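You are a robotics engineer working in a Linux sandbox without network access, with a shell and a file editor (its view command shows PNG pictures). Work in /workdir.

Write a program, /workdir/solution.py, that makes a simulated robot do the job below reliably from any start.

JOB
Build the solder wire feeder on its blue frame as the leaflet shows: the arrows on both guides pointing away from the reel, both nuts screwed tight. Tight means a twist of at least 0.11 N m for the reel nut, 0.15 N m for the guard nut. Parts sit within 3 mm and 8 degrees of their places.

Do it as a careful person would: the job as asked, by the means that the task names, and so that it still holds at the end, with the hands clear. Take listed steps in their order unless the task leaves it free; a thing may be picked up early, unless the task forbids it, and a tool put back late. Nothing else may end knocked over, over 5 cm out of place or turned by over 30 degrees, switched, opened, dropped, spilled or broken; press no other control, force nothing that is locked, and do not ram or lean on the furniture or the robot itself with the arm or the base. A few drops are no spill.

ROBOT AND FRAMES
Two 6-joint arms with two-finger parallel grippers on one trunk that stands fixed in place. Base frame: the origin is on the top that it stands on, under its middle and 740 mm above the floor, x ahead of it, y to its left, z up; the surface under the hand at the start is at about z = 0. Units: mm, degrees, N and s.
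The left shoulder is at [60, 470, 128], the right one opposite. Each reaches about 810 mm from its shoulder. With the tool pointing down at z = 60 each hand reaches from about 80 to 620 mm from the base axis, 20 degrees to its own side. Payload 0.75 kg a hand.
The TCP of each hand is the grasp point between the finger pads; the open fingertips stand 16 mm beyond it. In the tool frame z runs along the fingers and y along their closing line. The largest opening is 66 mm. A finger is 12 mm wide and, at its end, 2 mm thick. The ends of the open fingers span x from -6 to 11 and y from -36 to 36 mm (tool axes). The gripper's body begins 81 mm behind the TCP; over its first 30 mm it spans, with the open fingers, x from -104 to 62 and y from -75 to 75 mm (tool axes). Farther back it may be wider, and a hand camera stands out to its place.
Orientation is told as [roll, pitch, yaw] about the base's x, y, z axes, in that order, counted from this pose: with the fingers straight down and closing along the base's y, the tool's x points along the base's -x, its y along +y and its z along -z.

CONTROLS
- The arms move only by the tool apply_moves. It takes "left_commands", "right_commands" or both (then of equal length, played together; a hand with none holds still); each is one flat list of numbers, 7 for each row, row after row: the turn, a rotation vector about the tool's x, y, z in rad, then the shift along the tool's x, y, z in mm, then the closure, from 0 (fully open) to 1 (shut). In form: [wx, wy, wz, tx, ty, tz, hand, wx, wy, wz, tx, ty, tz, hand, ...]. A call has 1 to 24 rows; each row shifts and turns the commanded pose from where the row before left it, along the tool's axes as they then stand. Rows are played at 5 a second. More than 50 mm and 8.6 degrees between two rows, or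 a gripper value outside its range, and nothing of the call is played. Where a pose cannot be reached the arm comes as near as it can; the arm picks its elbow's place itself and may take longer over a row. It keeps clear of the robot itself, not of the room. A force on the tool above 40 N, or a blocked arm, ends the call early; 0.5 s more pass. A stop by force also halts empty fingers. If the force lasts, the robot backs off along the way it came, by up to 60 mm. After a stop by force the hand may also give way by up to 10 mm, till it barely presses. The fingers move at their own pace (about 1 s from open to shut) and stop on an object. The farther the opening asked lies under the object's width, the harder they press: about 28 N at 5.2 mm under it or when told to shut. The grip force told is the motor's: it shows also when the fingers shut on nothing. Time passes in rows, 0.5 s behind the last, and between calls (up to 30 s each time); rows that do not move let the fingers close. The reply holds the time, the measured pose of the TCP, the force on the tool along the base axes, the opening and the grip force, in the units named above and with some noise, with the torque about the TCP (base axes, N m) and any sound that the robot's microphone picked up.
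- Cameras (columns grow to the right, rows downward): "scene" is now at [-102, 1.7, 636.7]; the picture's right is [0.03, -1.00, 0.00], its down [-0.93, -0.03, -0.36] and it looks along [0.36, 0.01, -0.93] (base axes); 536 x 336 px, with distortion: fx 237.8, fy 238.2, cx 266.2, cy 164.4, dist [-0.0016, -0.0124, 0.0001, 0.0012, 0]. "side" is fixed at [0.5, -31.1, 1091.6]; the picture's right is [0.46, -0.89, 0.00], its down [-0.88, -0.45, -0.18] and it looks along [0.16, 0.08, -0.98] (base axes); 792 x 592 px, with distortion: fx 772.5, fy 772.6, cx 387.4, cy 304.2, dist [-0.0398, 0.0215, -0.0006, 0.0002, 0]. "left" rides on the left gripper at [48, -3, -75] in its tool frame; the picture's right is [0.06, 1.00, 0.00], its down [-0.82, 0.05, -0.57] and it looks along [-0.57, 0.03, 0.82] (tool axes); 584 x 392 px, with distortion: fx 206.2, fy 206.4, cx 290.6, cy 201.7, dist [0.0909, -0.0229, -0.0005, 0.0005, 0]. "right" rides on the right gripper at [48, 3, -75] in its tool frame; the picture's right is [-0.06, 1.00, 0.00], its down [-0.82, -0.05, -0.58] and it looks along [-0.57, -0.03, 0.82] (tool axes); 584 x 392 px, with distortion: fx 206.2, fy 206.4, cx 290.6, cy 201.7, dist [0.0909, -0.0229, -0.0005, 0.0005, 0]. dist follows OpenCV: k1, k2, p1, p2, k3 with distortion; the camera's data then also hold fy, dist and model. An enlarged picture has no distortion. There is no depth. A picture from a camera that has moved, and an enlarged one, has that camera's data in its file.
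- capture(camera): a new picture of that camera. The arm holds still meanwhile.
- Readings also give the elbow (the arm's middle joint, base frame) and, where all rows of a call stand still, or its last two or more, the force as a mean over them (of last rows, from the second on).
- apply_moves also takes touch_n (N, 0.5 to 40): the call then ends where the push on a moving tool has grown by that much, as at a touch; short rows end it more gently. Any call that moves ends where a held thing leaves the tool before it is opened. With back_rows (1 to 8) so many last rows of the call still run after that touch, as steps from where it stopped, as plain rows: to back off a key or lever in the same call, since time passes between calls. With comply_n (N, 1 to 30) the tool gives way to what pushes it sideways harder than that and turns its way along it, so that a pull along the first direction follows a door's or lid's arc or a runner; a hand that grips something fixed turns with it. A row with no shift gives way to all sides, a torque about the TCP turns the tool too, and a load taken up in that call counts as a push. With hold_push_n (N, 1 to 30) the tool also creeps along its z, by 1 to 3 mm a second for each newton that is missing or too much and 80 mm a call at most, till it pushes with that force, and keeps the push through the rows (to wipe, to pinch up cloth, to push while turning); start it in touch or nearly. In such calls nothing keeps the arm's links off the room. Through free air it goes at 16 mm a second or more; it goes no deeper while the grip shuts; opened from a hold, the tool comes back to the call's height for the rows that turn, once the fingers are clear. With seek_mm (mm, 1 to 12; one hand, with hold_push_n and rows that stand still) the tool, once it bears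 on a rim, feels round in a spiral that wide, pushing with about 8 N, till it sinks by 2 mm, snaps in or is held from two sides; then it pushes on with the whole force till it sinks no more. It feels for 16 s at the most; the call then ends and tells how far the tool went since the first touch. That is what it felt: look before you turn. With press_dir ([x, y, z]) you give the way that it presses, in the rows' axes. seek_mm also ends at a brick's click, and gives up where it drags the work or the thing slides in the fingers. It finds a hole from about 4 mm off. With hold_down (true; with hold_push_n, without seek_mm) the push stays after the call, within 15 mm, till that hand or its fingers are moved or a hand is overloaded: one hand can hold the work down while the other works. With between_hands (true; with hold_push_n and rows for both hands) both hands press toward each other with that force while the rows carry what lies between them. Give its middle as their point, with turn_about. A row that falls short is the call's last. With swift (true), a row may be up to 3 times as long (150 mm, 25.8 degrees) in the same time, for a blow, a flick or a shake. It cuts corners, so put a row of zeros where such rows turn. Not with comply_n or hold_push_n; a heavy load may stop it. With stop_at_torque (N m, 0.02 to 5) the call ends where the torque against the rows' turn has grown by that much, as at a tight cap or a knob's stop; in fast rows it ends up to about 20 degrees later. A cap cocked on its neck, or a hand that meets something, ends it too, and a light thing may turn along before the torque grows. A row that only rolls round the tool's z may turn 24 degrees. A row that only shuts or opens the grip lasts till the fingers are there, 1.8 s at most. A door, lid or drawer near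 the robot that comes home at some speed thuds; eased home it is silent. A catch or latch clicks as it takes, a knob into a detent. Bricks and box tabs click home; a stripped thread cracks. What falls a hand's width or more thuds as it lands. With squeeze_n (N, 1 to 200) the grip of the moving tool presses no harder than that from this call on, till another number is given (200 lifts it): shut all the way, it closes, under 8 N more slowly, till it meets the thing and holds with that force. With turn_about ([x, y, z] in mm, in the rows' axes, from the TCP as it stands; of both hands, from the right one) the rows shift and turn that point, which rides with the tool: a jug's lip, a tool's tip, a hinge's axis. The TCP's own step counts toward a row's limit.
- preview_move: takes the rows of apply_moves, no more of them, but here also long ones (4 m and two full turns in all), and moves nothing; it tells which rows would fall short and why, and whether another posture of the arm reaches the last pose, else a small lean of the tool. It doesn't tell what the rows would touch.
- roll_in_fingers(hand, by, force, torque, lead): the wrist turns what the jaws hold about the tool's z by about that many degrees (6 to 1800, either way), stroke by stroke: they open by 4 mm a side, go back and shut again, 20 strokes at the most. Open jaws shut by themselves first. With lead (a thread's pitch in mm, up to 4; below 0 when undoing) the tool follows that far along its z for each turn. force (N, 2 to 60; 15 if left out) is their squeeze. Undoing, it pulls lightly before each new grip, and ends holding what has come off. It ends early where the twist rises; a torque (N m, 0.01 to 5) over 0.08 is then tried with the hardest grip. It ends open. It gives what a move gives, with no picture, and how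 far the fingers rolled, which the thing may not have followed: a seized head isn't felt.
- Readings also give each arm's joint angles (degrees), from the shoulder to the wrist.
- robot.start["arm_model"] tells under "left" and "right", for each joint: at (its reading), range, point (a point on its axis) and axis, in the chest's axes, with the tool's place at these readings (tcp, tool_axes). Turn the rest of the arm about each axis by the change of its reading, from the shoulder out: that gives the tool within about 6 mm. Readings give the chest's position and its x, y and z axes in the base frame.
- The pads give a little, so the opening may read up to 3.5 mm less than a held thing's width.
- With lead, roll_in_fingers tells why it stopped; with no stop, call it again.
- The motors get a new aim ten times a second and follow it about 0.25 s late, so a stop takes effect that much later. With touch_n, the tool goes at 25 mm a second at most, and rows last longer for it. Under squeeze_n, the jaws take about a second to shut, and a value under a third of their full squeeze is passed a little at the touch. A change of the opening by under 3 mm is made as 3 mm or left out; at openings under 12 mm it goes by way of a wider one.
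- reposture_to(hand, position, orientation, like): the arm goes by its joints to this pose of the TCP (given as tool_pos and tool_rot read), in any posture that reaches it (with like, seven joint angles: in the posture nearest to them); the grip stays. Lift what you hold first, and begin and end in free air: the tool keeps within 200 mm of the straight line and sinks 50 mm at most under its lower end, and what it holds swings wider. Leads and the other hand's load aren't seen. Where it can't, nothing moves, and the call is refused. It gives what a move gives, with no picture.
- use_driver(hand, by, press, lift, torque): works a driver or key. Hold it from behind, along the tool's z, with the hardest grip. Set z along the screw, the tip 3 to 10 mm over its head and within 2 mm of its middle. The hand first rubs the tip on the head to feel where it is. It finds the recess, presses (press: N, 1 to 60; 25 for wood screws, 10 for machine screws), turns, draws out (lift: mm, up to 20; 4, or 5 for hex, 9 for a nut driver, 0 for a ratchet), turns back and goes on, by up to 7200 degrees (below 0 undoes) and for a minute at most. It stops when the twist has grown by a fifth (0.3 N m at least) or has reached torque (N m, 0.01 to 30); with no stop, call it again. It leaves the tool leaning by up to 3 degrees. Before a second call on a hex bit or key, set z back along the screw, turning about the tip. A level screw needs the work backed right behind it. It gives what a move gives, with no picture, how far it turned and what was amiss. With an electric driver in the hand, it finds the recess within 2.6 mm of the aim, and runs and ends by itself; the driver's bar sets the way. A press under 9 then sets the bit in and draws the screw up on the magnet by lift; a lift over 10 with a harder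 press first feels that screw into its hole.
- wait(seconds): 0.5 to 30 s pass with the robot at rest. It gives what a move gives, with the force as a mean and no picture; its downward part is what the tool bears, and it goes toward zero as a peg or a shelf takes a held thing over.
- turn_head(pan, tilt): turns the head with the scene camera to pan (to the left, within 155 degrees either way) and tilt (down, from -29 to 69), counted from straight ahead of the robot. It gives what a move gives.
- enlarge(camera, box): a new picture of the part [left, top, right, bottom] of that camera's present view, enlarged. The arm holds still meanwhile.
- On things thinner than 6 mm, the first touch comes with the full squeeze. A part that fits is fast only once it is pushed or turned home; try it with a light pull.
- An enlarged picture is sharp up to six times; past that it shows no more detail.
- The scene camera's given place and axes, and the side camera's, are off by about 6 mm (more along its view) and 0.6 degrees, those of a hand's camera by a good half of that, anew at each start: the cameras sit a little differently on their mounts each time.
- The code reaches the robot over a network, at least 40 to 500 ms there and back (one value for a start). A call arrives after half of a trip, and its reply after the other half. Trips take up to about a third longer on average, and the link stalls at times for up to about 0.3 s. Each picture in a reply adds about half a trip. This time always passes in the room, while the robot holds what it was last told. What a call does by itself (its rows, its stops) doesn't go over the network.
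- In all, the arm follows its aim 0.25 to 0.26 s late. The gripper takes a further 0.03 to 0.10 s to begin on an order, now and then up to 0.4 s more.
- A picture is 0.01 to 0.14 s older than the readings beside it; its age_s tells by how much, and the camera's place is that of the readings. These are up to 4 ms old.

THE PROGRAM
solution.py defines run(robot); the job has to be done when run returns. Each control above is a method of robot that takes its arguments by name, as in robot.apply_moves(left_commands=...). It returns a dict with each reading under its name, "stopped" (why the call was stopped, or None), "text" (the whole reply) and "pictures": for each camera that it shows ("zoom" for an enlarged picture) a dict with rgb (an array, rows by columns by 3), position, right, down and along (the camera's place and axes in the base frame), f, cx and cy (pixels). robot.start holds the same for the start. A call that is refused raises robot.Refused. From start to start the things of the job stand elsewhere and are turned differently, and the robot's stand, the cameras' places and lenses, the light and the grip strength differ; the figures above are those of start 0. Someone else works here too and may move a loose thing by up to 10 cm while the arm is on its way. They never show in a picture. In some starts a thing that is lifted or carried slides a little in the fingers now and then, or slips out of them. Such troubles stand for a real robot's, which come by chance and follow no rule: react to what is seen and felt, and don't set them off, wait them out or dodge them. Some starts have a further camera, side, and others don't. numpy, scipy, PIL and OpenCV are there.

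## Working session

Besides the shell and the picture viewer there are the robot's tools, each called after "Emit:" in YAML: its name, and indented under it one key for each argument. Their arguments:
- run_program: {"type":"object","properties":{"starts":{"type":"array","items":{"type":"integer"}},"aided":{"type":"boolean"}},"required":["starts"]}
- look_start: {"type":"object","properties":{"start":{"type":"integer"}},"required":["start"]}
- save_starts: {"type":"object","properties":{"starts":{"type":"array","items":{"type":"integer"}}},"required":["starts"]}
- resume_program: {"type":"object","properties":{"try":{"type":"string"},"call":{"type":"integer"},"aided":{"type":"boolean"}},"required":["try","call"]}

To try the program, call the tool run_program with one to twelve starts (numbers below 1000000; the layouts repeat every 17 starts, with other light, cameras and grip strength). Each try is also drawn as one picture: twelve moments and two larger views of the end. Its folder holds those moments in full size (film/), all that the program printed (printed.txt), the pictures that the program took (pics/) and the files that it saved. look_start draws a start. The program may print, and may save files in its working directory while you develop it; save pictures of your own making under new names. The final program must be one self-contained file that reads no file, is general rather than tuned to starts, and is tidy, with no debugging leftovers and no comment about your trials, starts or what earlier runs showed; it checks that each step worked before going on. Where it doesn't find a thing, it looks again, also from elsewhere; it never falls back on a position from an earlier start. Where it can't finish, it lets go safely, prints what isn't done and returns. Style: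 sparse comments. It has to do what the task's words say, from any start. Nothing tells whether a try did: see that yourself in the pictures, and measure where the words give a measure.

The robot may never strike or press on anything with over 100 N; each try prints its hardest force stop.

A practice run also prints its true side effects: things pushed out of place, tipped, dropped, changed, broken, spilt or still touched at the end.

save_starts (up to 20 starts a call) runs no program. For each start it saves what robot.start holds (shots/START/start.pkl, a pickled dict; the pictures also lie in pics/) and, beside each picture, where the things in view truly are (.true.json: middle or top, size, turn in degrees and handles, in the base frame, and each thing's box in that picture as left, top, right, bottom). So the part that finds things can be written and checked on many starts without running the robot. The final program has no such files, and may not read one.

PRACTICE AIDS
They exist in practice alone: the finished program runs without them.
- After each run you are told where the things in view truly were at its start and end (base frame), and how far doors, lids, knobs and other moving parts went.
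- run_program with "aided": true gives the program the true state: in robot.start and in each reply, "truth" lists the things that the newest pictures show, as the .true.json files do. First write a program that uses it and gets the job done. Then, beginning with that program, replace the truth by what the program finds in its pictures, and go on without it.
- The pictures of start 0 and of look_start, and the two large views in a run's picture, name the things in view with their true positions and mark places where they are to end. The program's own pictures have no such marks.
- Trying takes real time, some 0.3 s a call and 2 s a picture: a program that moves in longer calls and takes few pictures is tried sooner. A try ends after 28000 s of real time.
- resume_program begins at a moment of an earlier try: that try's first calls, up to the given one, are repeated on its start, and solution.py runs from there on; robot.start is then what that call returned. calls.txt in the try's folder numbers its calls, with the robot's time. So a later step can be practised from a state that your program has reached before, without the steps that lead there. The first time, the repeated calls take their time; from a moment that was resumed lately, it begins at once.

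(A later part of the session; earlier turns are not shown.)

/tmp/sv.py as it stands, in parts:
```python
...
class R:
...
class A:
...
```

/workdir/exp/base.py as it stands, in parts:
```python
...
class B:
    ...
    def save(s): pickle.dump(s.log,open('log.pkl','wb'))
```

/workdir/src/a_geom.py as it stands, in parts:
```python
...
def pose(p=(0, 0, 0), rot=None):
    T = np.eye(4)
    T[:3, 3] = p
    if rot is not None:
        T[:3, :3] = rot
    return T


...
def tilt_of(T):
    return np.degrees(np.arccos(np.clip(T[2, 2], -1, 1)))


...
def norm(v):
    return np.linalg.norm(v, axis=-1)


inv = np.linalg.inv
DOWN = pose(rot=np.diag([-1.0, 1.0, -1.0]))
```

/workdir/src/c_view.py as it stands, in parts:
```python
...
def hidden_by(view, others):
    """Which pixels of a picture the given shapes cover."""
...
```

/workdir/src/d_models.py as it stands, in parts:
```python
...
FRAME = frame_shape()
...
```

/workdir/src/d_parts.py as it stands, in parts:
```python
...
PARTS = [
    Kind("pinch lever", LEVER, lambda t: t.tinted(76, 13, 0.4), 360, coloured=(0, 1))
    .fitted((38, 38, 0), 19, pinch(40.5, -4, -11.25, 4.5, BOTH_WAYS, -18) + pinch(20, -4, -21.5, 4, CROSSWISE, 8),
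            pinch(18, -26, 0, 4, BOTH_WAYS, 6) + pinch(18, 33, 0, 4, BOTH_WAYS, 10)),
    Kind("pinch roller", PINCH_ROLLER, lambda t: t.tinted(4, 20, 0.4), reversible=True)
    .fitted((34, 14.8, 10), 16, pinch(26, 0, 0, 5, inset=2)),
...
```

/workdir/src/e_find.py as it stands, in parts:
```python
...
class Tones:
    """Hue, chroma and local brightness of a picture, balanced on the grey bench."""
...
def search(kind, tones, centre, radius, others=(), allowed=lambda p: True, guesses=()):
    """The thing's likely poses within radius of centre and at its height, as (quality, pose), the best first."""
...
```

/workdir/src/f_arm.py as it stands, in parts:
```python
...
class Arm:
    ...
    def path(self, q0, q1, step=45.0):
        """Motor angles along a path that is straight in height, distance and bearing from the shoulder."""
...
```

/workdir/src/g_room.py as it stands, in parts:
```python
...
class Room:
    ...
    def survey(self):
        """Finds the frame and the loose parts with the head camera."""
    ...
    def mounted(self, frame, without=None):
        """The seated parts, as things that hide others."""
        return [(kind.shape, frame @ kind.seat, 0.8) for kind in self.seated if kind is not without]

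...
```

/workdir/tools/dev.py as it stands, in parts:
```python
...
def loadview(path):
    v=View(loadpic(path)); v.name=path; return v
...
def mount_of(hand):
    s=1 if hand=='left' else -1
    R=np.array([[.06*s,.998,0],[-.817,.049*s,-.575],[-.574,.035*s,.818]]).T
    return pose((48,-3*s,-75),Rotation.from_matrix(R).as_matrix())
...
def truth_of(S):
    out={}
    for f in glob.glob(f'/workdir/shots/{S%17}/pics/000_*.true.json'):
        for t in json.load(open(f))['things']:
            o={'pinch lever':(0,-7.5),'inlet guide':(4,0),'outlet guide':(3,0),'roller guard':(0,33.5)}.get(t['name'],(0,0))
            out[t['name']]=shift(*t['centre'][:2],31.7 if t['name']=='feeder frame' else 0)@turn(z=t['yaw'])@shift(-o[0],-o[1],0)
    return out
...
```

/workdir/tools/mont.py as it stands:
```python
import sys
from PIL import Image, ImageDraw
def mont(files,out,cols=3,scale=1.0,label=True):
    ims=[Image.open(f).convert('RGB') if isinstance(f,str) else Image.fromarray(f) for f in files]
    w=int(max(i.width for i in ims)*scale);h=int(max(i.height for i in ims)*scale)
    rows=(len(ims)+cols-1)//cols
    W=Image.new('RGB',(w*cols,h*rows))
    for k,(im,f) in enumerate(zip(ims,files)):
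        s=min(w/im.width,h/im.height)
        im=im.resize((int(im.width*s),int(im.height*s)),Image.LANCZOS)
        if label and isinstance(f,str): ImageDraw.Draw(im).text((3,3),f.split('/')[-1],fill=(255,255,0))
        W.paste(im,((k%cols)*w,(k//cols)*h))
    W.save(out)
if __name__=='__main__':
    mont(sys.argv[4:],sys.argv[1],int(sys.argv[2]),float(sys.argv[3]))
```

View /tmp/ends.png

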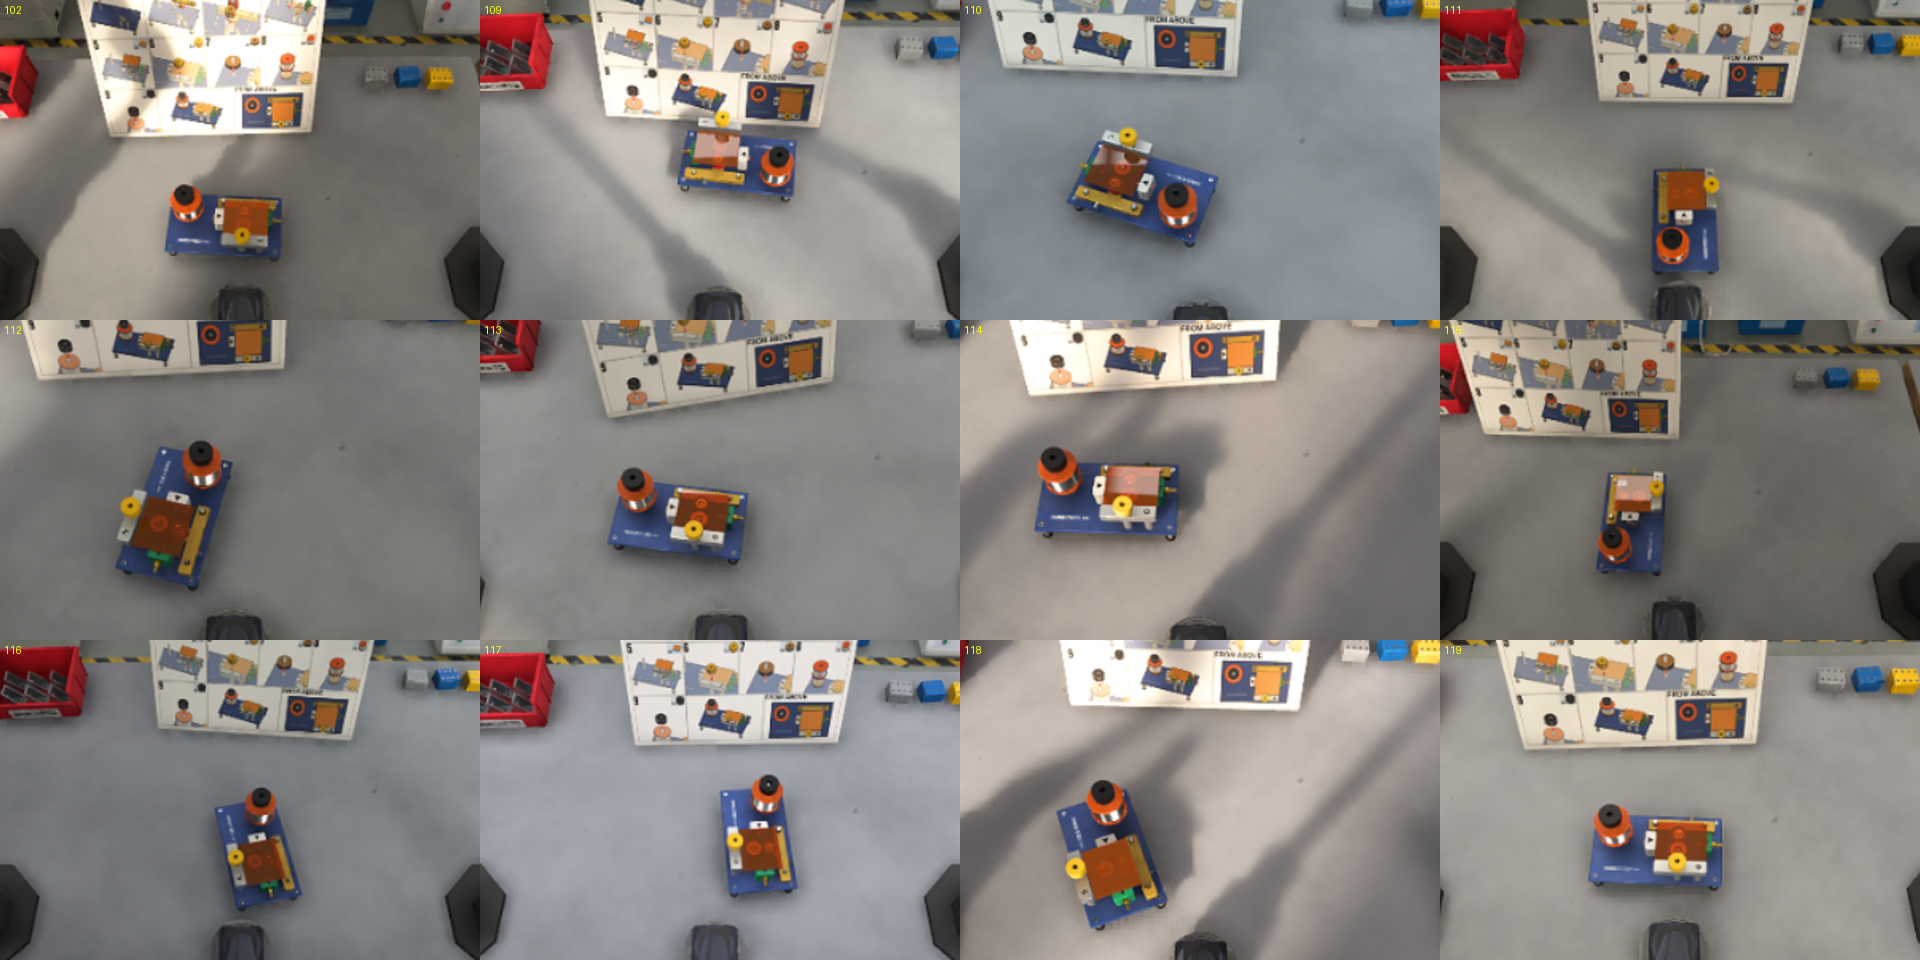

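View /workdir/runs/039_start109/film.png

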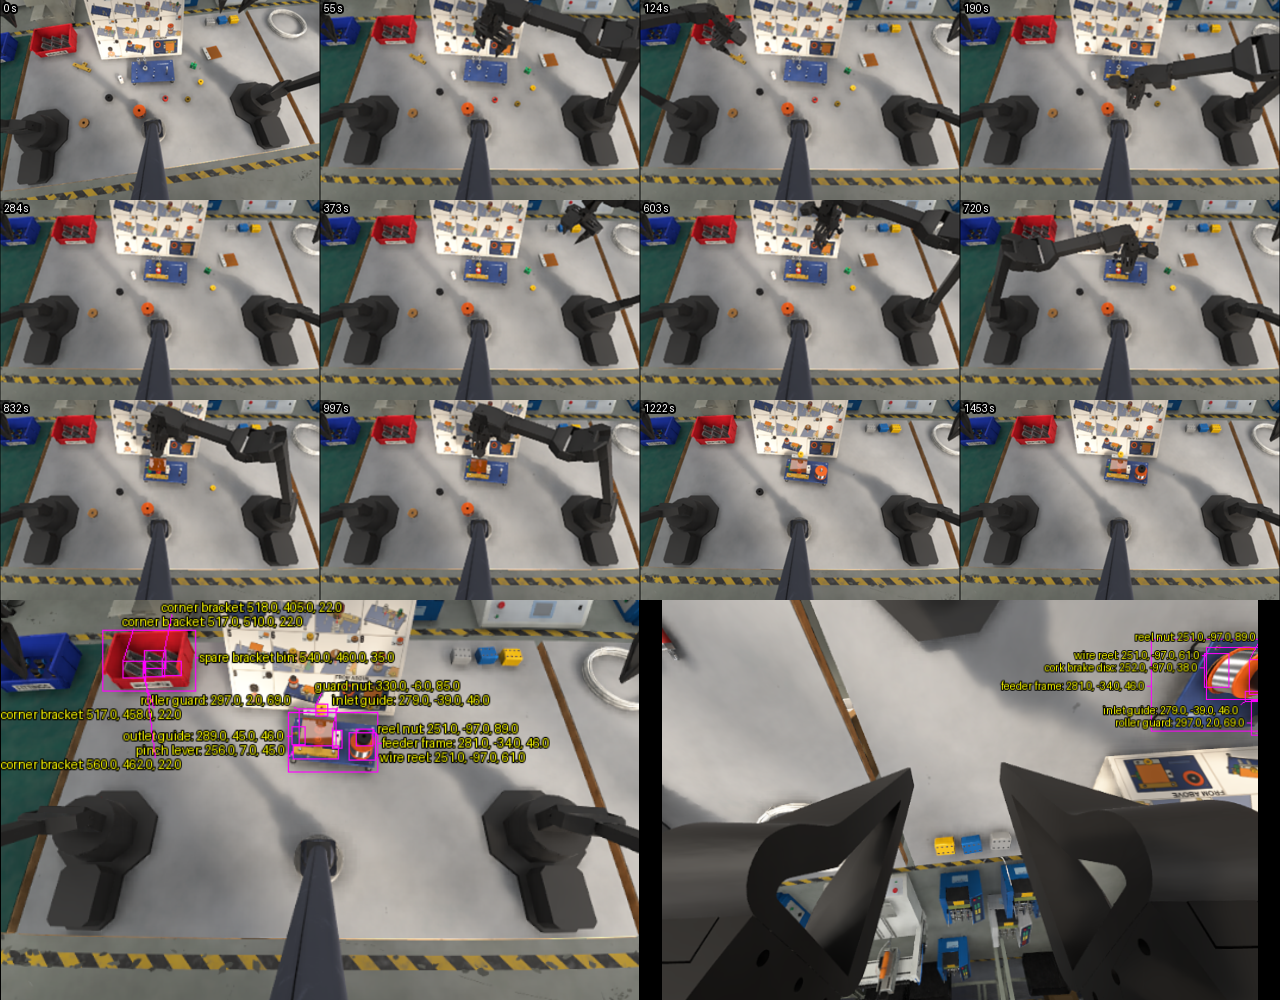

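```bash
cd /workdir; cat > /tmp/k6.py <<'E'
exec(open('/workdir/tools/dev.py').read())
d='/workdir/runs/039_start109/pics/'
fs=sorted(glob.glob(d+'*.png'),key=lambda f:int(os.path.basename(f).split('_')[0]))
keep=[]
for f in fs:
    n=int(os.path.basename(f).split('_')[0])
    if 266<n<470:
        v=loadview(f)
        if v.pose[2,3]>550: continue
        hand='left' if 'left' in f else 'right' if 'right' in f else None
        tool=v.pose@inv(mount_of(hand or 'right')); print(os.path.basename(f),tool[:3,3].round(),round(tilt_of(tool@DOWN))); keep.append(f)
print(len(keep)); open('/tmp/keep.txt','w').write(' '.join(keep))
E
python3 /tmp/k6.py; python3 tools/mont.py /tmp/m.png 7 0.46 $(cat /tmp/keep.txt); sed -n '286,402p' runs/039_start109/calls.txt | awk '{printf "%s:%s:%s ", $1,$2,substr($4,1,5)}'
```

```text
271_right.png [ 312. -326.  149.] 3
289_right.png [ 346. -329.  145.] 4
306_right.png [ 311. -329.  142.] 4
323_zoom.png [ 380. -397.  145.] 4
327_zoom.png [ 275. -357.  151.] 3
330_zoom.png [ 333. -259.  147.] 4
334_zoom.png [ 346. -250.  148.] 4
337_zoom.png [ 324. -237.  148.] 4
340_zoom.png [ 348. -125.  147.] 3
345_zoom.png [ 334. -369.  153.] 4
348_zoom.png [ 246. -354.  151.] 3
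351_zoom.png [ 269. -245.  147.] 4
354_right.png [ 414. -323.  207.] 4
357_zoom.png [ 396. -299.  149.] 4
360_zoom.png [ 286. -298.  151.] 3
363_zoom.png [ 310. -190.  148.] 4
368_zoom.png [ 433. -351.  145.] 4
371_zoom.png [ 329. -312.  151.] 3
374_zoom.png [ 346. -242.  148.] 4
379_zoom.png [ 413. -383.  148.] 4
382_zoom.png [ 310. -347.  150.] 3
385_zoom.png [ 345. -260.  147.] 4
387_right.png [ 365. -327.  209.] 4
391_zoom.png [ 352. -439.  149.] 4
394_zoom.png [ 251. -401.  151.] 3
397_zoom.png [ 309. -307.  147.] 4
401_zoom.png [ 378. -393.  148.] 4
405_zoom.png [ 277. -358.  151.] 3
408_zoom.png [ 334. -264.  146.] 4
410_right.png [366. -95. 204.] 4
413_zoom.png [ 350. -144.  147.] 4
416_zoom.png [ 332. -130.  147.] 4
419_zoom.png [353. -20. 147.] 3
423_zoom.png [ 354. -112.  148.] 4
426_zoom.png [339. -96. 148.] 4
429_zoom.png [335.  -9. 147.] 4
434_zoom.png [362. -79.  80.] 34
436_zoom.png [374. -71.  55.] 33
457_zoom.png [326. 148. 145.] 1
460_zoom.png [222. 188. 151.] 1
463_zoom.png [198.  79. 147.] 1
468_left.png [264. 123. 148.] 1
42
286:357.2:enlar 287:357.6:enlar 288:371.7:apply 289:372.7:apply 290:372.9:enlar 291:376.6:apply 292:377.6:apply 293:377.8:enlar 294:381.6:apply 295:382.5:apply 296:382.8:enlar 297:395.7:apply 298:396.7:apply 299:396.9:enlar 300:398.4:apply 301:399.4:apply 302:399.6:enlar 303:403.4:apply 304:404.3:apply 305:404.6:enlar 306:419.8:apply 307:421.7:apply 308:422.7:apply 309:422.9:enlar 310:426.1:apply 311:427.0:apply 312:427.3:enlar 313:431.0:apply 314:431.9:apply 315:432.2:enlar 316:443.5:apply 317:443.7:captu 318:449.0:apply 319:450.0:apply 320:450.2:enlar 321:454.1:apply 322:455.0:apply 323:455.3:enlar 324:459.0:apply 325:459.9:apply 326:460.2:enlar 327:474.8:apply 328:476.5:apply 329:477.5:apply 330:477.7:enlar 331:481.5:apply 332:482.4:apply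 333:482.7:enlar 334:485.4:apply 335:486.4:apply 336:486.6:enlar 337:501.0:apply 338:502.4:apply 339:503.3:apply 340:503.6:enlar 341:507.3:apply 342:508.2:apply 343:508.5:enlar 344:511.6:apply 345:512.6:apply 346:512.8:enlar 347:524.2:apply 348:524.5:captu 349:528.3:apply 350:529.3:apply 351:529.5:enlar 352:533.3:apply 353:534.2:apply 354:534.5:enlar 355:538.2:apply 356:539.2:apply 357:539.4:enlar 358:553.5:apply 359:554.9:apply 360:555.8:apply 361:556.1:enlar 362:559.8:apply 363:560.8:apply 364:561.0:enlar 365:564.7:apply 366:565.7:apply 367:565.9:enlar 368:578.4:apply 369:578.6:captu 370:580.3:apply 371:581.2:apply 372:581.5:enlar 373:583.0:apply 374:584.0:apply 375:584.2:enlar 376:587.9:apply 377:588.9:apply 378:589.1:enlar 379:603.1:apply 380:604.1:apply 381:604.3:enlar 382:605.9:apply 383:606.8:apply 384:607.0:enlar 385:610.2:apply 386:611.1:apply 387:611.4:enlar 388:623.5:previ 389:623.8:previ 390:628.4:apply 391:629.5:apply 392:629.8:enlar 393:631.6:apply 394:631.9:enlar 395:633.4:apply 396:634.4:apply 397:635.7:apply 398:637.1:apply 399:641.5:apply 400:642.5:repos 401:643.7:turn_ 402:644.0:captu 
```

View /tmp/m.png

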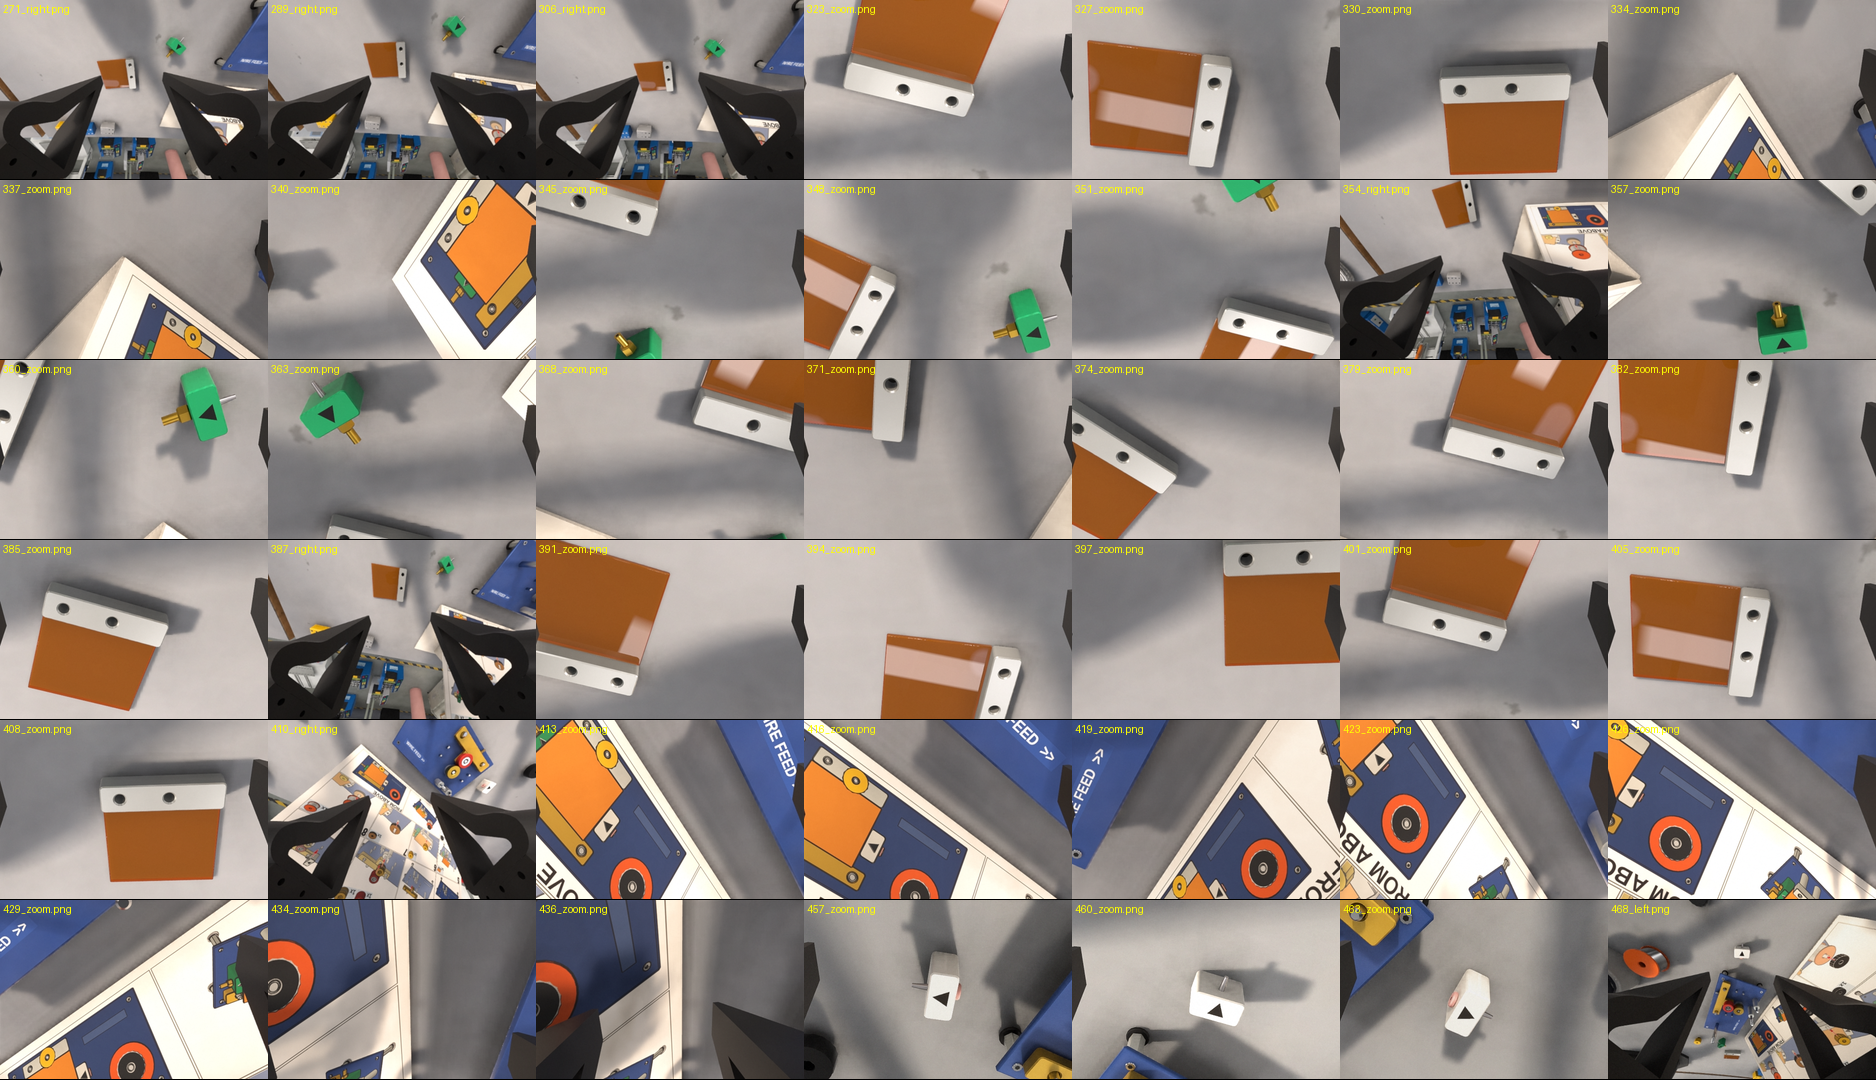

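```bash
cd /workdir; cat /tmp/sv.py; sed -n 1,135p src/g_room.py
```

```text
exec(open('/workdir/tools/dev.py').read())
def LOG(*a): pass
class R:
    def __init__(s,fs): s.fs=iter(fs)
    def turn_head(s,**k): pass
    def capture(s,camera): return {'pictures':{'scene':loadpic(next(s.fs))}}
    def enlarge(s,camera,box): return {'pictures':{'zoom':loadpic(next(s.fs))}}
class A:
    def __init__(s,y): s.shoulder=np.array([60,y,128.])
for d in sorted(glob.glob('/workdir/runs/031_*')+glob.glob('/workdir/runs/030_*')+glob.glob('/workdir/runs/029_*'))[int(sys.argv[1])::2]:
    S=int(d.split('start')[1]); tr=truth_of(S)
    fs=sorted(glob.glob(d+'/pics/*.png'),key=lambda f:int(os.path.basename(f).split('_')[0])); fs=[f for f in fs if '/000_' not in f]
    i=next(i for i,f in enumerate(fs) if f.endswith('scene.png'))
    room=Room(R(fs[i:i+10]),[A(470),A(-470)]); room.survey()
    off=(room.frame-tr['feeder frame'])[:2,3]; out=[]
    for k in PARTS:
        if k not in room.loose: out.append(f'{k.name} MISSING'); continue
        e=norm((room.loose[k]-tr[k.name])[:2,3]-off); a=abs(yaw_of(inv(tr[k.name])@k.alike(room.loose[k],tr[k.name])))
        if e>9 or a>12: out.append(f'{k.name} {e:.0f}mm {a:.0f}deg')
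    print(S,*out,sep='  ',end=' | ',flush=True)


# ---------------------------------------------------------------- what stands where

class Room:
    def __init__(self, robot, arms):
        self.robot, self.arms = robot, arms
        self.frame = self.leaflet = self.overview = None
        self.loose, self.glimpsed = {}, {}
        self.seated = []
        self.absent = []
        self.head_error = np.eye(4)

    def panorama(self):
        """The head camera's view, put together from nine enlarged pictures."""
        whole = self.robot.capture(camera="scene")["pictures"]["scene"]
        height, width = whole["rgb"].shape[:2]
        wide = {key: whole[key] for key in ("position", "right", "down", "along")}
        wide.update({key: 3 * whole[key] for key in ("f", "cx", "cy")}, rgb=np.zeros((3 * height, 3 * width, 3), np.uint8))
        for j, i in itertools.product(range(3), repeat=2):
            box = [i * width // 3, j * height // 3, (i + 1) * width // 3, (j + 1) * height // 3]
            tile = self.robot.enlarge(camera="scene", box=box)["pictures"]["zoom"]
            k = wide["f"] / tile["f"]
            warp = np.array([[k, 0, wide["cx"] - k * tile["cx"]], [0, k, wide["cy"] - k * tile["cy"]]])
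            cv2.warpAffine(np.asarray(tile["rgb"], np.uint8), warp, (3 * width, 3 * height), wide["rgb"],
                           cv2.INTER_LINEAR, cv2.BORDER_TRANSPARENT)
        view = View(wide)
        view.pose = self.head_error @ view.pose
        return view

    def on_bench(self, p):
        reach = min(norm(p - arm.shoulder[:2]) for arm in self.arms)
        if self.leaflet is not None:
            x, y, _ = apply(inv(self.leaflet), [*p, 0])
            if x > 10 and abs(y) < 215 + 0.3 * x:
                return False
        return 100 < reach < 680 and p[0] > -120 and abs(p[1]) < 680 and norm(p) > 55

    def survey(self):
        """Finds the frame and the loose parts with the head camera."""
        self.robot.turn_head(pan=0, tilt=69)
        view = self.overview = self.panorama()
        if self.leaflet is None:
            merit, leaflet = find_leaflet(view)
            self.leaflet = leaflet if merit > 0.08 else None
        if self.frame is None:
            finds = search(BASE, Tones(view), np.array([250, 0, PLATE_Z]), 720, allowed=self.on_bench)
            self.frame = upright(finds[0][1], PLATE_Z) if finds and finds[0][0] > 0.6 else None
        built = [] if self.frame is None else [(shape, T, 3) for shape, T, _ in [(FRAME, self.frame, 0), *self.mounted(self.frame)]]
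        tones = Tones(view, hidden_by(view, built) if built else None)
        finds = [(quality, kind, upright(T, 0)) for kind in PARTS if kind not in self.seated
                 for quality, T in search(kind, tones, np.array([250.0, 0, 0]), 720, built, self.on_bench)]
        found = {}
        for quality, kind, T in sorted(finds, key=lambda f: -f[0]):
            taken = [*found.values(), *(P for other, P in self.absent if other is kind)]
            if quality > 0.72 and kind not in found and all(norm(P[:2, 3] - T[:2, 3]) > 20 for P in taken):
                found[kind] = T
                if kind not in self.loose or all(kind.differs(T, old[kind]) for old in (self.loose, self.glimpsed) if kind in old):
                    self.loose[kind] = T
                    LOG(f"survey {kind.name} {quality:.2f} {T[:3, 3].round()} {yaw_of(T):.0f}")  # dev
        self.glimpsed = found
        LOG("unseen", [k.name for k in PARTS if k not in found and k not in self.seated])  # dev
        SHOW("survey", [view], [(kind.shape, T, []) for kind, T in found.items()])  # dev

    def glimpses(self, kind, view, last):
        """Points on the bench or the frame where a part's colour shows, the likeliest first."""
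        centre, half, cell = np.array([250.0, 0]), 340, 2.0
        key = flatten(view, Stain(kind, view, self.known(kind)).key, 10, centre, half, cell)
        found = []
        for strength, row, col in blobs(key, kind.blob / cell):
            low = np.r_[centre + (np.array([col, row]) - half) * cell, 10]
            high = view.on_plane(view.pixels(low), PLATE_Z + 14)[0]
            point = high if self.headroom(high[None] - [0, 0, 22]) < 5 else low
            if self.on_bench(point[:2]) and self.vacant(kind, point):
                found.append((strength / (1 + norm(point[:2] - last) / 250), point))
        return [point for _, point in sorted(found, key=lambda f: -f[0])]

    def correct_head(self, step):
        """Allows for the head camera's error, once a hand has shown it."""
        self.head_error = step @ self.head_error
        self.loose, self.glimpsed = ({kind: step @ T for kind, T in known.items()} for known in (self.loose, self.glimpsed))
        if self.leaflet is not None:
            self.leaflet = step @ self.leaflet

    def forget(self, kind):
        """Notes that a part is not where it was thought to be."""
        self.absent.append((kind, self.loose.pop(kind)))

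    def parts(self, without=None):
        placed = [*self.loose.items(), *((kind, self.frame @ kind.seat) for kind in self.seated)]
        return [(kind, T) for kind, T in placed if kind is not without]

    def vacant(self, kind, point):
        """Whether no other part of about its size is known to be there."""
        return all(norm(apply(T, other.centre) - point) > 14 for other, T in self.parts(kind) if other.size > 0.6 * kind.size)

    def known(self, without):
        """The frame and the other parts, as things that hide a part."""
        return [(SCREEN, self.frame, 1.0)] + [(kind.shape, T, 1.0) for kind, T in self.parts(without)]

    def mounted(self, frame, without=None):
        """The seated parts, as things that hide others."""
        return [(kind.shape, frame @ kind.seat, 0.8) for kind in self.seated if kind is not without]

    def solids(self, without=None):
        """The things whose places are well known, and the leaflet, as shapes with their poses."""
        known = [(kind.shape, T) for kind, T in self.parts(without)] + [(FRAME, self.frame)] * (self.frame is not None)
        return known + [(MAST, np.eye(4))], [(LEAFLET, self.leaflet)] * (self.leaflet is not None)

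    def obstacles(self, without=None):
        return [np.vstack([apply(T, shape.skin) for shape, T in group] + [np.zeros((0, 3))]) for group in self.solids(without)]

    def headroom(self, X):
        """How far the lowest of the points X lies over the bench or the frame's plate."""
        return min(X[:, 2].min(), SLAB.distance(apply(inv(self.frame), X)))

    def top(self, X, without):
        """The height of the tallest thing on the bench near the points X; small things are taken to lie anywhere."""
        near = [(shape, T) for shape, T in self.solids(without)[0] if shape.distance(apply(inv(T), X) * [1, 1, 0]) < 25]
        return max([20] + [apply(T, shape.points)[:, 2].max() for shape, T in near])

    def free_space(self, without):
        """A function that tells how far points on the bench lie from whatever stands there."""
        corner, cell = np.array([-100.0, -700.0]), 2.0
        free = np.zeros((700, 300), np.uint8)
        free[60:-60, 30:-30] = 1
        outlines = [apply(T, shape.points) for shape, T in self.solids(without)[0]]
        outlines += [ring(*arm.shoulder, 110) for arm in self.arms]
        if self.leaflet is not None:
            outlines.append(apply(self.leaflet, rect(-15, 300, -230, 230, 0)))
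        for X in outlines:
            cv2.fillConvexPoly(free, cv2.convexHull(((X[:, :2] - corner) / cell).astype(np.int32)), 0)
        distance = cv2.distanceTransform(free, cv2.DIST_L2, 5) * cell

        def room(X):
```

```bash
cd /workdir; cat src/e_find.py
```

```text
# ---------------------------------------------------------------- finding things

def band(x, low, high, soft):
    return np.clip(np.minimum(x - low, high - x) / soft + 0.5, 0, 1)


class Tones:
    """Hue, chroma and local brightness of a picture, balanced on the grey bench."""

    def __init__(self, view, hidden=None):
        self.view = view
        self.clear = np.ones(view.rgb.shape[:2], np.float32) if hidden is None else 1 - hidden.astype(np.float32)
        log = np.log(view.smooth + 10)
        light = log.mean(-1)
        tint = log - light[..., None]
        grey = (norm(tint) < 0.25) & (light > np.log(60)) & (self.clear > 0)
        if grey.sum() < 100:
            grey[:] = True
        log = log - np.median(tint[grey], axis=0)
        red, yellow = log[..., 0] - log[..., 1], log[..., 1] - log[..., 2]
        self.hue, self.chroma = np.degrees(np.arctan2(yellow, red)), np.hypot(red, yellow)
        bench = np.median(light[grey])
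        filled = np.where((self.clear > 0) & (self.chroma < 0.3) & (light > bench - 0.5), light, bench)
        self.span = int(np.clip(55 * view.f[0] / view.pose[2, 3], 10, 120))
        self.light = light - cv2.medianBlur((filled * 45).astype(np.uint8), 2 * self.span + 1) / np.float32(45)

    def tinted(self, hue, width, low, high=9):
        return band(wrap(self.hue - hue), -width, width, 8) * band(self.chroma, low, high, 0.4 * low)

    def dark(self):
        return band(self.light, -9, -0.5, 0.3) * band(self.chroma, -1, 0.3, 0.1)

    def blue(self):
        return self.tinted(-118, 22, 0.25)

    def amber(self):
        """The guard's glossy plate, which looks pink where it mirrors a light."""
        return np.maximum(self.tinted(47, 23, 0.2), 0.8 * self.tinted(25, 32, 0.12, 0.45))

    def bright(self):
        """Paler than the bench, or than the frame's plate where that lies all round."""
        plate = cv2.morphologyEx(self.blue().astype(np.float32), cv2.MORPH_CLOSE, np.ones((self.span, self.span)), borderValue=0)
        return band(self.light + 0.6 * plate, 0.12, 9, 0.16) * band(self.chroma, -1, 0.25, 0.1)


def flatten(view, image, z, centre, half, cell):
    """The picture laid on the level plane at z: a square map with x along its columns and y along its rows."""
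    steps = np.arange(-half, half + 1) * cell
    x, y = np.meshgrid(centre[0] + steps, centre[1] + steps)
    uv = view.pixels(np.stack([x, y, np.full_like(x, z)], -1))
    return view.sample(image.astype(np.float32), uv) * view.inside(uv)


def stencil(kind, T, eye, z, half, cell):
    """The outline of the coloured patches, as flatten would show it, and a rim round it."""
    inner = np.zeros((2 * half + 1,) * 2, np.uint8)
    for patch in kind.patches:
        X = apply(T, patch)
        flat = (eye + (X - eye) * ((z - eye[2]) / (X[:, 2:] - eye[2])) - apply(T, kind.middle))[:, :2] / cell + half
        cv2.fillConvexPoly(inner, cv2.convexHull((flat * 16).astype(np.int32)), 1, shift=4)
    rim = cv2.dilate(inner, np.ones((3, 3), np.uint8), iterations=int(6 / cell)) - inner
    return inner.astype(np.float32), rim.astype(np.float32)


def blobs(key, sigma):
    """The strength, row and column of each patch of about that size in a map, the strongest first."""
    response = cv2.GaussianBlur(key, (0, 0), sigma) - cv2.GaussianBlur(key, (0, 0), 2 * sigma)
    peaks = np.argwhere((response >= cv2.dilate(response, np.ones((int(2 * sigma) + 3,) * 2))) & (response > 0.05))
    return sorted(((response[row, col], row, col) for row, col in peaks), reverse=True)


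def search(kind, tones, centre, radius, others=(), allowed=lambda p: True, guesses=()):
    """The thing's likely poses within radius of centre and at its height, as (quality, pose), the best first."""
    view, cell = tones.view, 1.5 if kind.size < 100 else 3.0
    z, eye = centre[2] + kind.face, view.pose[:3, 3]
    half, play = int((kind.size + 12) / cell) + 6, int((0.5 * kind.size + 8) / cell)
    whole = int(radius / cell) + half + play
    clear = flatten(view, tones.clear, z, centre, whole, cell)
    key = flatten(view, kind.key(tones), z, centre, whole, cell) * clear
    peaks = [(row, col, centre[:2] + (np.array([col, row]) - whole) * cell) for _, row, col in blobs(key, kind.blob / cell)]
    matches = []
    for row, col, p in [peak for peak in peaks if norm(peak[2] - centre[:2]) < radius and allowed(peak[2])][:16]:
        window = np.s_[row - half - play:row + half + play + 1, col - half - play:col + half + play + 1]
        middle = shift(*p, centre[2])
        tries = []
        for yaw in range(0, kind.period, 6 if kind.size > 30 else 12) if kind.period > 60 else [0]:
            T = middle @ turn(z=yaw) @ shift(*-kind.middle)
            inner, rim = (cv2.matchTemplate(key[window], m, cv2.TM_CCORR)
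                          / np.maximum(cv2.matchTemplate(clear[window], m, cv2.TM_CCORR), 0.6 * m.sum())
                          for m in stencil(kind, T, eye, z, half, cell))
            _, match, _, at = cv2.minMaxLoc(inner - rim)
            tries.append((match, shift(*(np.array(at) - play) * cell) @ T))
        tops = [t for k, t in enumerate(tries) if t[0] >= max(tries[k - 1][0], tries[(k + 1) % len(tries)][0], 0.15)]
        matches += sorted(tops, key=lambda m: -m[0])[:4]

    def rated(match, T):
        T = shift(z=centre[2] - T[2, 3]) @ T
        fit = Fit(kind.shape, [view], T, kind.spread(8, 5, 1, 12), others=others, reach=(4, 2, 1))
        shown = view.inside(view.pixels(apply(fit.pose, kind.shape.skin))).mean()
        return (fit.score * (0.5 + 0.5 * shown) + 0.4 * match + kind.arrow(view, fit.pose)) * (fit.count > 20), fit.pose, match

    turns = {60: [0, 15, 30, 45], 180: [0, 180]}.get(kind.period, [0])
    likely = sorted(matches, key=lambda m: -m[0])[:16 if kind.period > 180 else 10] + [(0.3, T) for T in guesses]
    found = [rated(m, T @ turn(z=yaw)) for m, T in likely for yaw in turns]
    for steps in (ring(0, 0, 0, 16, 4) if kind.size > 45 else [], ring(0, 0, 0, 4, 6)):
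        for _, T, match in sorted(found, key=lambda f: -f[0])[:2]:
            found += [rated(match, T @ shift(*step)) for step in steps]
    return [f[:2] for f in sorted(found, key=lambda f: -f[0])]


def find_leaflet(view):
    """The pose of the leaflet's lower edge: where a wide stretch of fine print begins."""
    grey = np.log(view.smooth.mean(-1) + 10)
    lines = cv2.morphologyEx(grey, cv2.MORPH_BLACKHAT, np.ones((7, 7), np.uint8)) > 0.12
    half, cell, centre = 110, 4.0, np.array([450.0, 0.0])
    busy = flatten(view, cv2.GaussianBlur(cv2.dilate(lines.astype(np.float32), np.ones((5, 5))), (0, 0), 2), 0, centre, half, cell)
    best = (0, None)
    for yaw in range(-24, 25, 2):
        turned = cv2.warpAffine(busy, cv2.getRotationMatrix2D((half, half), yaw, 1), busy.shape)
        across = cv2.blur(turned, (1, 105))
        edge = np.roll(cv2.blur(across, (3, 1)), -1, 1) - np.roll(cv2.blur(across, (9, 1)), 5, 1)
        deep = np.roll(cv2.blur(across, (31, 1)), -15, 1)
        _, merit, _, at = cv2.minMaxLoc((edge * deep)[:, 40:-40])
        if merit > best[0]:
            best = (merit, shift(*centre) @ turn(z=yaw) @ shift((at[0] + 40 - half) * cell, (at[1] - half) * cell))
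    return best


# ---------------------------------------------------------------- parts that have tumbled

def attitudes(kind):
    """Turns some 15 degrees apart that stand for all the ways a part can lie."""
    angles = [(bearing, tilt, spin) for tilt in range(0, 91 if kind.reversible else 181, 15)
              for bearing in np.linspace(0, 360, int(24 * np.sin(np.radians(tilt))) + 1, endpoint=False)
              for spin in range(0, 360 if kind.period > 60 else kind.period + 1, 15)]
    return Rotation.from_euler("ZYZ", angles, degrees=True)


class Stain:
    """Where a part's colour shows in a picture; less so on known things of the same colour."""

    def __init__(self, kind, view, known):
        self.kind, self.view = kind, view
        tones = Tones(view, view.fingers and hidden_by(view, [view.fingers]))
        self.key = (kind.key(tones) * tones.clear).astype(np.float32)
        for shape, T, _ in known:
            covered = hidden_by(view, [(shape, T, 2.5)]) > 0
            if covered.any() and self.key[covered].mean() > 0.25:
                self.key[covered] *= 0.4
        self.small = cv2.resize(self.key, None, fx=0.25, fy=0.25, interpolation=cv2.INTER_AREA)

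    def at(self, X, blur):
        scale = self.view.f[0] / norm(self.view.pose[:3, 3] - X.mean((0, 1)))
        return self.view.sample(cv2.GaussianBlur(self.key, (0, 0), blur * scale), self.view.pixels(X))

    def overlap(self, T):
        """How much better the colour fills the part's outline than a rim round it."""
        inner = np.zeros(self.small.shape, np.uint8)
        uv = ((self.view.pixels(apply(T, self.kind.body.points)) - 1.5) * 4).astype(np.int32)
        for index, _ in self.kind.body.solids:
            cv2.fillConvexPoly(inner, cv2.convexHull(uv[index]), 1, shift=4)
        rim = cv2.dilate(inner, np.ones((7, 7), np.uint8)) - inner
        return cv2.mean(self.small, inner)[0] - cv2.mean(self.small, rim)[0]


def tumbled(kind, views, point, known, headroom):
    """The quality and pose of a part that lies any way up near point, from views from several sides."""
    stains = {view: Stain(kind, view, known) for view in views}
    steps = np.linspace(-1, 1, 31) * (kind.size + 22)
    grid = point + np.stack(np.meshgrid(steps, steps, steps), -1).reshape(31, -1, 3)
    hull, core = (np.prod([0.1 + stain.at(grid, blur) for stain in stains.values()], axis=0) for blur in (2, kind.blob))
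    core = grid.reshape(-1, 3)[(core / (1 + (norm(grid - point) / 60) ** 2)).argmax()]
    weights = hull ** 2 * (norm(grid - core) < 1.5 * kind.size)
    centre = np.average(grid.reshape(-1, 3), axis=0, weights=weights.ravel())

    def overlap(T):
        return np.mean([stain.overlap(T) for stain in stains.values()])

    def shifted(T):
        for step in (4, 4, 2):
            T = max((shift(*d) @ T for d in step * np.vstack([np.zeros(3), np.eye(3), -np.eye(3)])), key=overlap)
        return T

    def rated(T, tilt=8):
        for reach in ((5, 2.5), (2.5, 1.2)):
            T = Fit(kind.shape, views, T, kind.spread(4, 4, tilt, 8), T @ shift(*kind.centre), known, reach, lambda v: stains[v].key).pose
        own = [Fit(kind.shape, [view], T, kind.spread(1, 1, 0.7, 0.7), others=known, reach=(3, 1.5, 0.7)) for view in views]
        merits = [fit.score + 1.5 * kind.arrow(view, fit.pose) + 0.4 * stains[view].overlap(T) for view, fit in zip(views, own)]
        shown = np.array([fit.count for fit in own])
        faint = 0.12 * (kind.torque and tilt_of(T) > 150)  # a nut's collar hardly shows against its head
        return merits @ shown / (shown.sum() + 30) + faint + 0.05 * min(headroom(apply(T, kind.body.skin)) + 2, 0), T

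    turns = attitudes(kind)
    poses = [pose(centre, R) @ shift(*-kind.centre) for R in turns.as_matrix()]
    merits = np.array([overlap(T) for T in poses])
    fits = [rated(shift(*centre + step - kind.centre), 0.5) for step in ring(0, 0, 0, 3, 3)]
    while len(fits) < 33 and merits.max() > -1:
        k = merits.argmax()
        apart = (turns * turns[k].inv()).magnitude() if kind.period > 60 else norm(turns.apply([0, 0, 1]) - poses[k][:3, 2])
        merits[apart < 0.4] = -1
        fits.append(rated(shifted(poses[k])))
    best = max(fits, key=lambda f: f[0])[1] @ shift(*kind.centre)
    flips = itertools.product(range(0, 360, 90), (0, 180), (0, 180))
    fits += [rated(shifted(best @ turn(*angles) @ shift(*-kind.centre))) for angles in flips]
    LOG("tumbled", [round(max([f[0] for f in fits if low <= tilt_of(f[1]) < high], default=0), 2) for low, high in ((0, 30), (30, 150), (150, 181))])  # dev
    return max(fits, key=lambda f: f[0])
```

```bash
cd /workdir; nproc; cat > /tmp/k7.py <<'E'
exec(open('/tmp/sv.py').read().split('for d in sorted')[0])
import builtins
kind=PARTS[3]
for S in (109,114):
    d=f'/workdir/runs/039_start{S}'; tr=truth_of(S)
    fs=sorted(glob.glob(d+'/pics/*.png'),key=lambda f:int(os.path.basename(f).split('_')[0])); fs=[f for f in fs if '/000_' not in f]
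    print(S,'truth',tr[kind.name][:2,3].round(),'guard',tr['roller guard'][:2,3].round())
    room=Room(None,[A(470),A(-470)])
    for j,i in enumerate([i for i,f in enumerate(fs) if f.endswith('scene.png')][:8]):
        room.robot=R(fs[i:i+10]); room.seated=PARTS[:min(max(j-1,0),3)]; room.survey()
        v=room.overview
        built=[(shape,T,3) for shape,T,_ in [(FRAME,room.frame,0),*room.mounted(room.frame)]]
        r=search(kind,Tones(v,hidden_by(v,built)),np.array([250.,0,0]),720,built,room.on_bench); out=[]
        for q,T in r:
            if all(norm(T[:2,3]-p)>12 for _,p in out): out.append((q,T[:2,3]))
        print('  ',os.path.basename(fs[i]),'chosen',room.loose.get(kind,np.eye(4))[:2,3].round(),[(round(float(q),2),p.round()) for q,p in out[:4]])
        if j==4: Image.fromarray(v.rgb.astype(np.uint8)).save(f'/tmp/pan{S}.png')
E
time python3 /tmp/k7.py
```

```text
2
109 truth [266. 125.] guard [ 357. -323.]
   009_scene.png chosen [ 315. -323.] [(0.81, array([ 315., -323.])), (0.64, array([243., 120.])), (0.55, array([  10., -657.])), (0.46, array([ 358., -177.]))]
   076_scene.png chosen [ 315. -323.] [(0.8, array([ 315., -323.])), (0.65, array([247., 121.])), (0.5, array([ 355., -176.])), (0.47, array([   4., -657.]))]
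   138_scene.png chosen [ 315. -323.] [(0.8, array([ 315., -323.])), (0.65, array([247., 121.])), (0.5, array([ 355., -176.])), (0.47, array([   3., -657.]))]
   198_scene.png chosen [ 315. -323.] [(0.8, array([ 315., -323.])), (0.65, array([247., 121.])), (0.5, array([ 355., -176.])), (0.47, array([   4., -659.]))]
   257_scene.png chosen [ 315. -323.] [(0.8, array([ 315., -323.])), (0.65, array([247., 121.])), (0.5, array([ 355., -176.])), (0.47, array([   2., -657.]))]
   275_scene.png chosen [ 315. -323.] [(0.8, array([ 315., -323.])), (0.64, array([247., 121.])), (0.53, array([   8., -658.])), (0.5, array([ 355., -176.]))]
   293_scene.png chosen [ 315. -323.] [(0.8, array([ 315., -323.])), (0.65, array([247., 121.])), (0.55, array([   8., -657.])), (0.5, array([ 355., -176.]))]
   311_scene.png chosen [ 315. -323.] [(0.8, array([ 315., -323.])), (0.64, array([247., 121.])), (0.52, array([   7., -659.])), (0.5, array([ 355., -176.]))]
114 truth [ 345. -173.] guard [ 355. -250.]
   009_scene.png chosen [ 330. -271.] [(0.84, array([ 330., -271.])), (0.55, array([ 324., -179.])), (0.47, array([175., 436.])), (0.45, array([-15., 541.]))]
   073_scene.png chosen [ 330. -271.] [(0.84, array([ 329., -271.])), (0.54, array([ 316., -175.])), (0.52, array([ 341., -226.])), (0.48, array([174., 436.]))]
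   130_scene.png chosen [ 330. -271.] [(0.83, array([ 330., -271.])), (0.54, array([172., 432.])), (0.52, array([ 320., -176.])), (0.51, array([ 341., -226.]))]
   185_scene.png chosen [ 330. -271.] [(0.8, array([ 330., -267.])), (0.53, array([ 343., -227.])), (0.52, array([ 321., -176.])), (0.46, array([174., 436.]))]
   224_scene.png chosen [ 330. -271.] [(0.83, array([ 330., -271.])), (0.54, array([ 319., -177.])), (0.5, array([174., 435.])), (0.46, array([-15., 541.]))]
   278_scene.png chosen [ 330. -271.] [(0.84, array([ 330., -271.])), (0.54, array([ 319., -176.])), (0.51, array([175., 436.])), (0.46, array([-15., 541.]))]
   296_scene.png chosen [ 330. -271.] [(0.81, array([ 331., -268.])), (0.57, array([ 316., -175.])), (0.52, array([ 342., -226.])), (0.49, array([174., 435.]))]
   334_scene.png chosen [158. -56.] [(1.31, array([158., -56.])), (0.8, array([ 331., -268.])), (0.5, array([175., 436.])), (0.45, array([-15., 541.]))]
real	3m27.970s
user	3m23.184s
sys	0m8.563s
```

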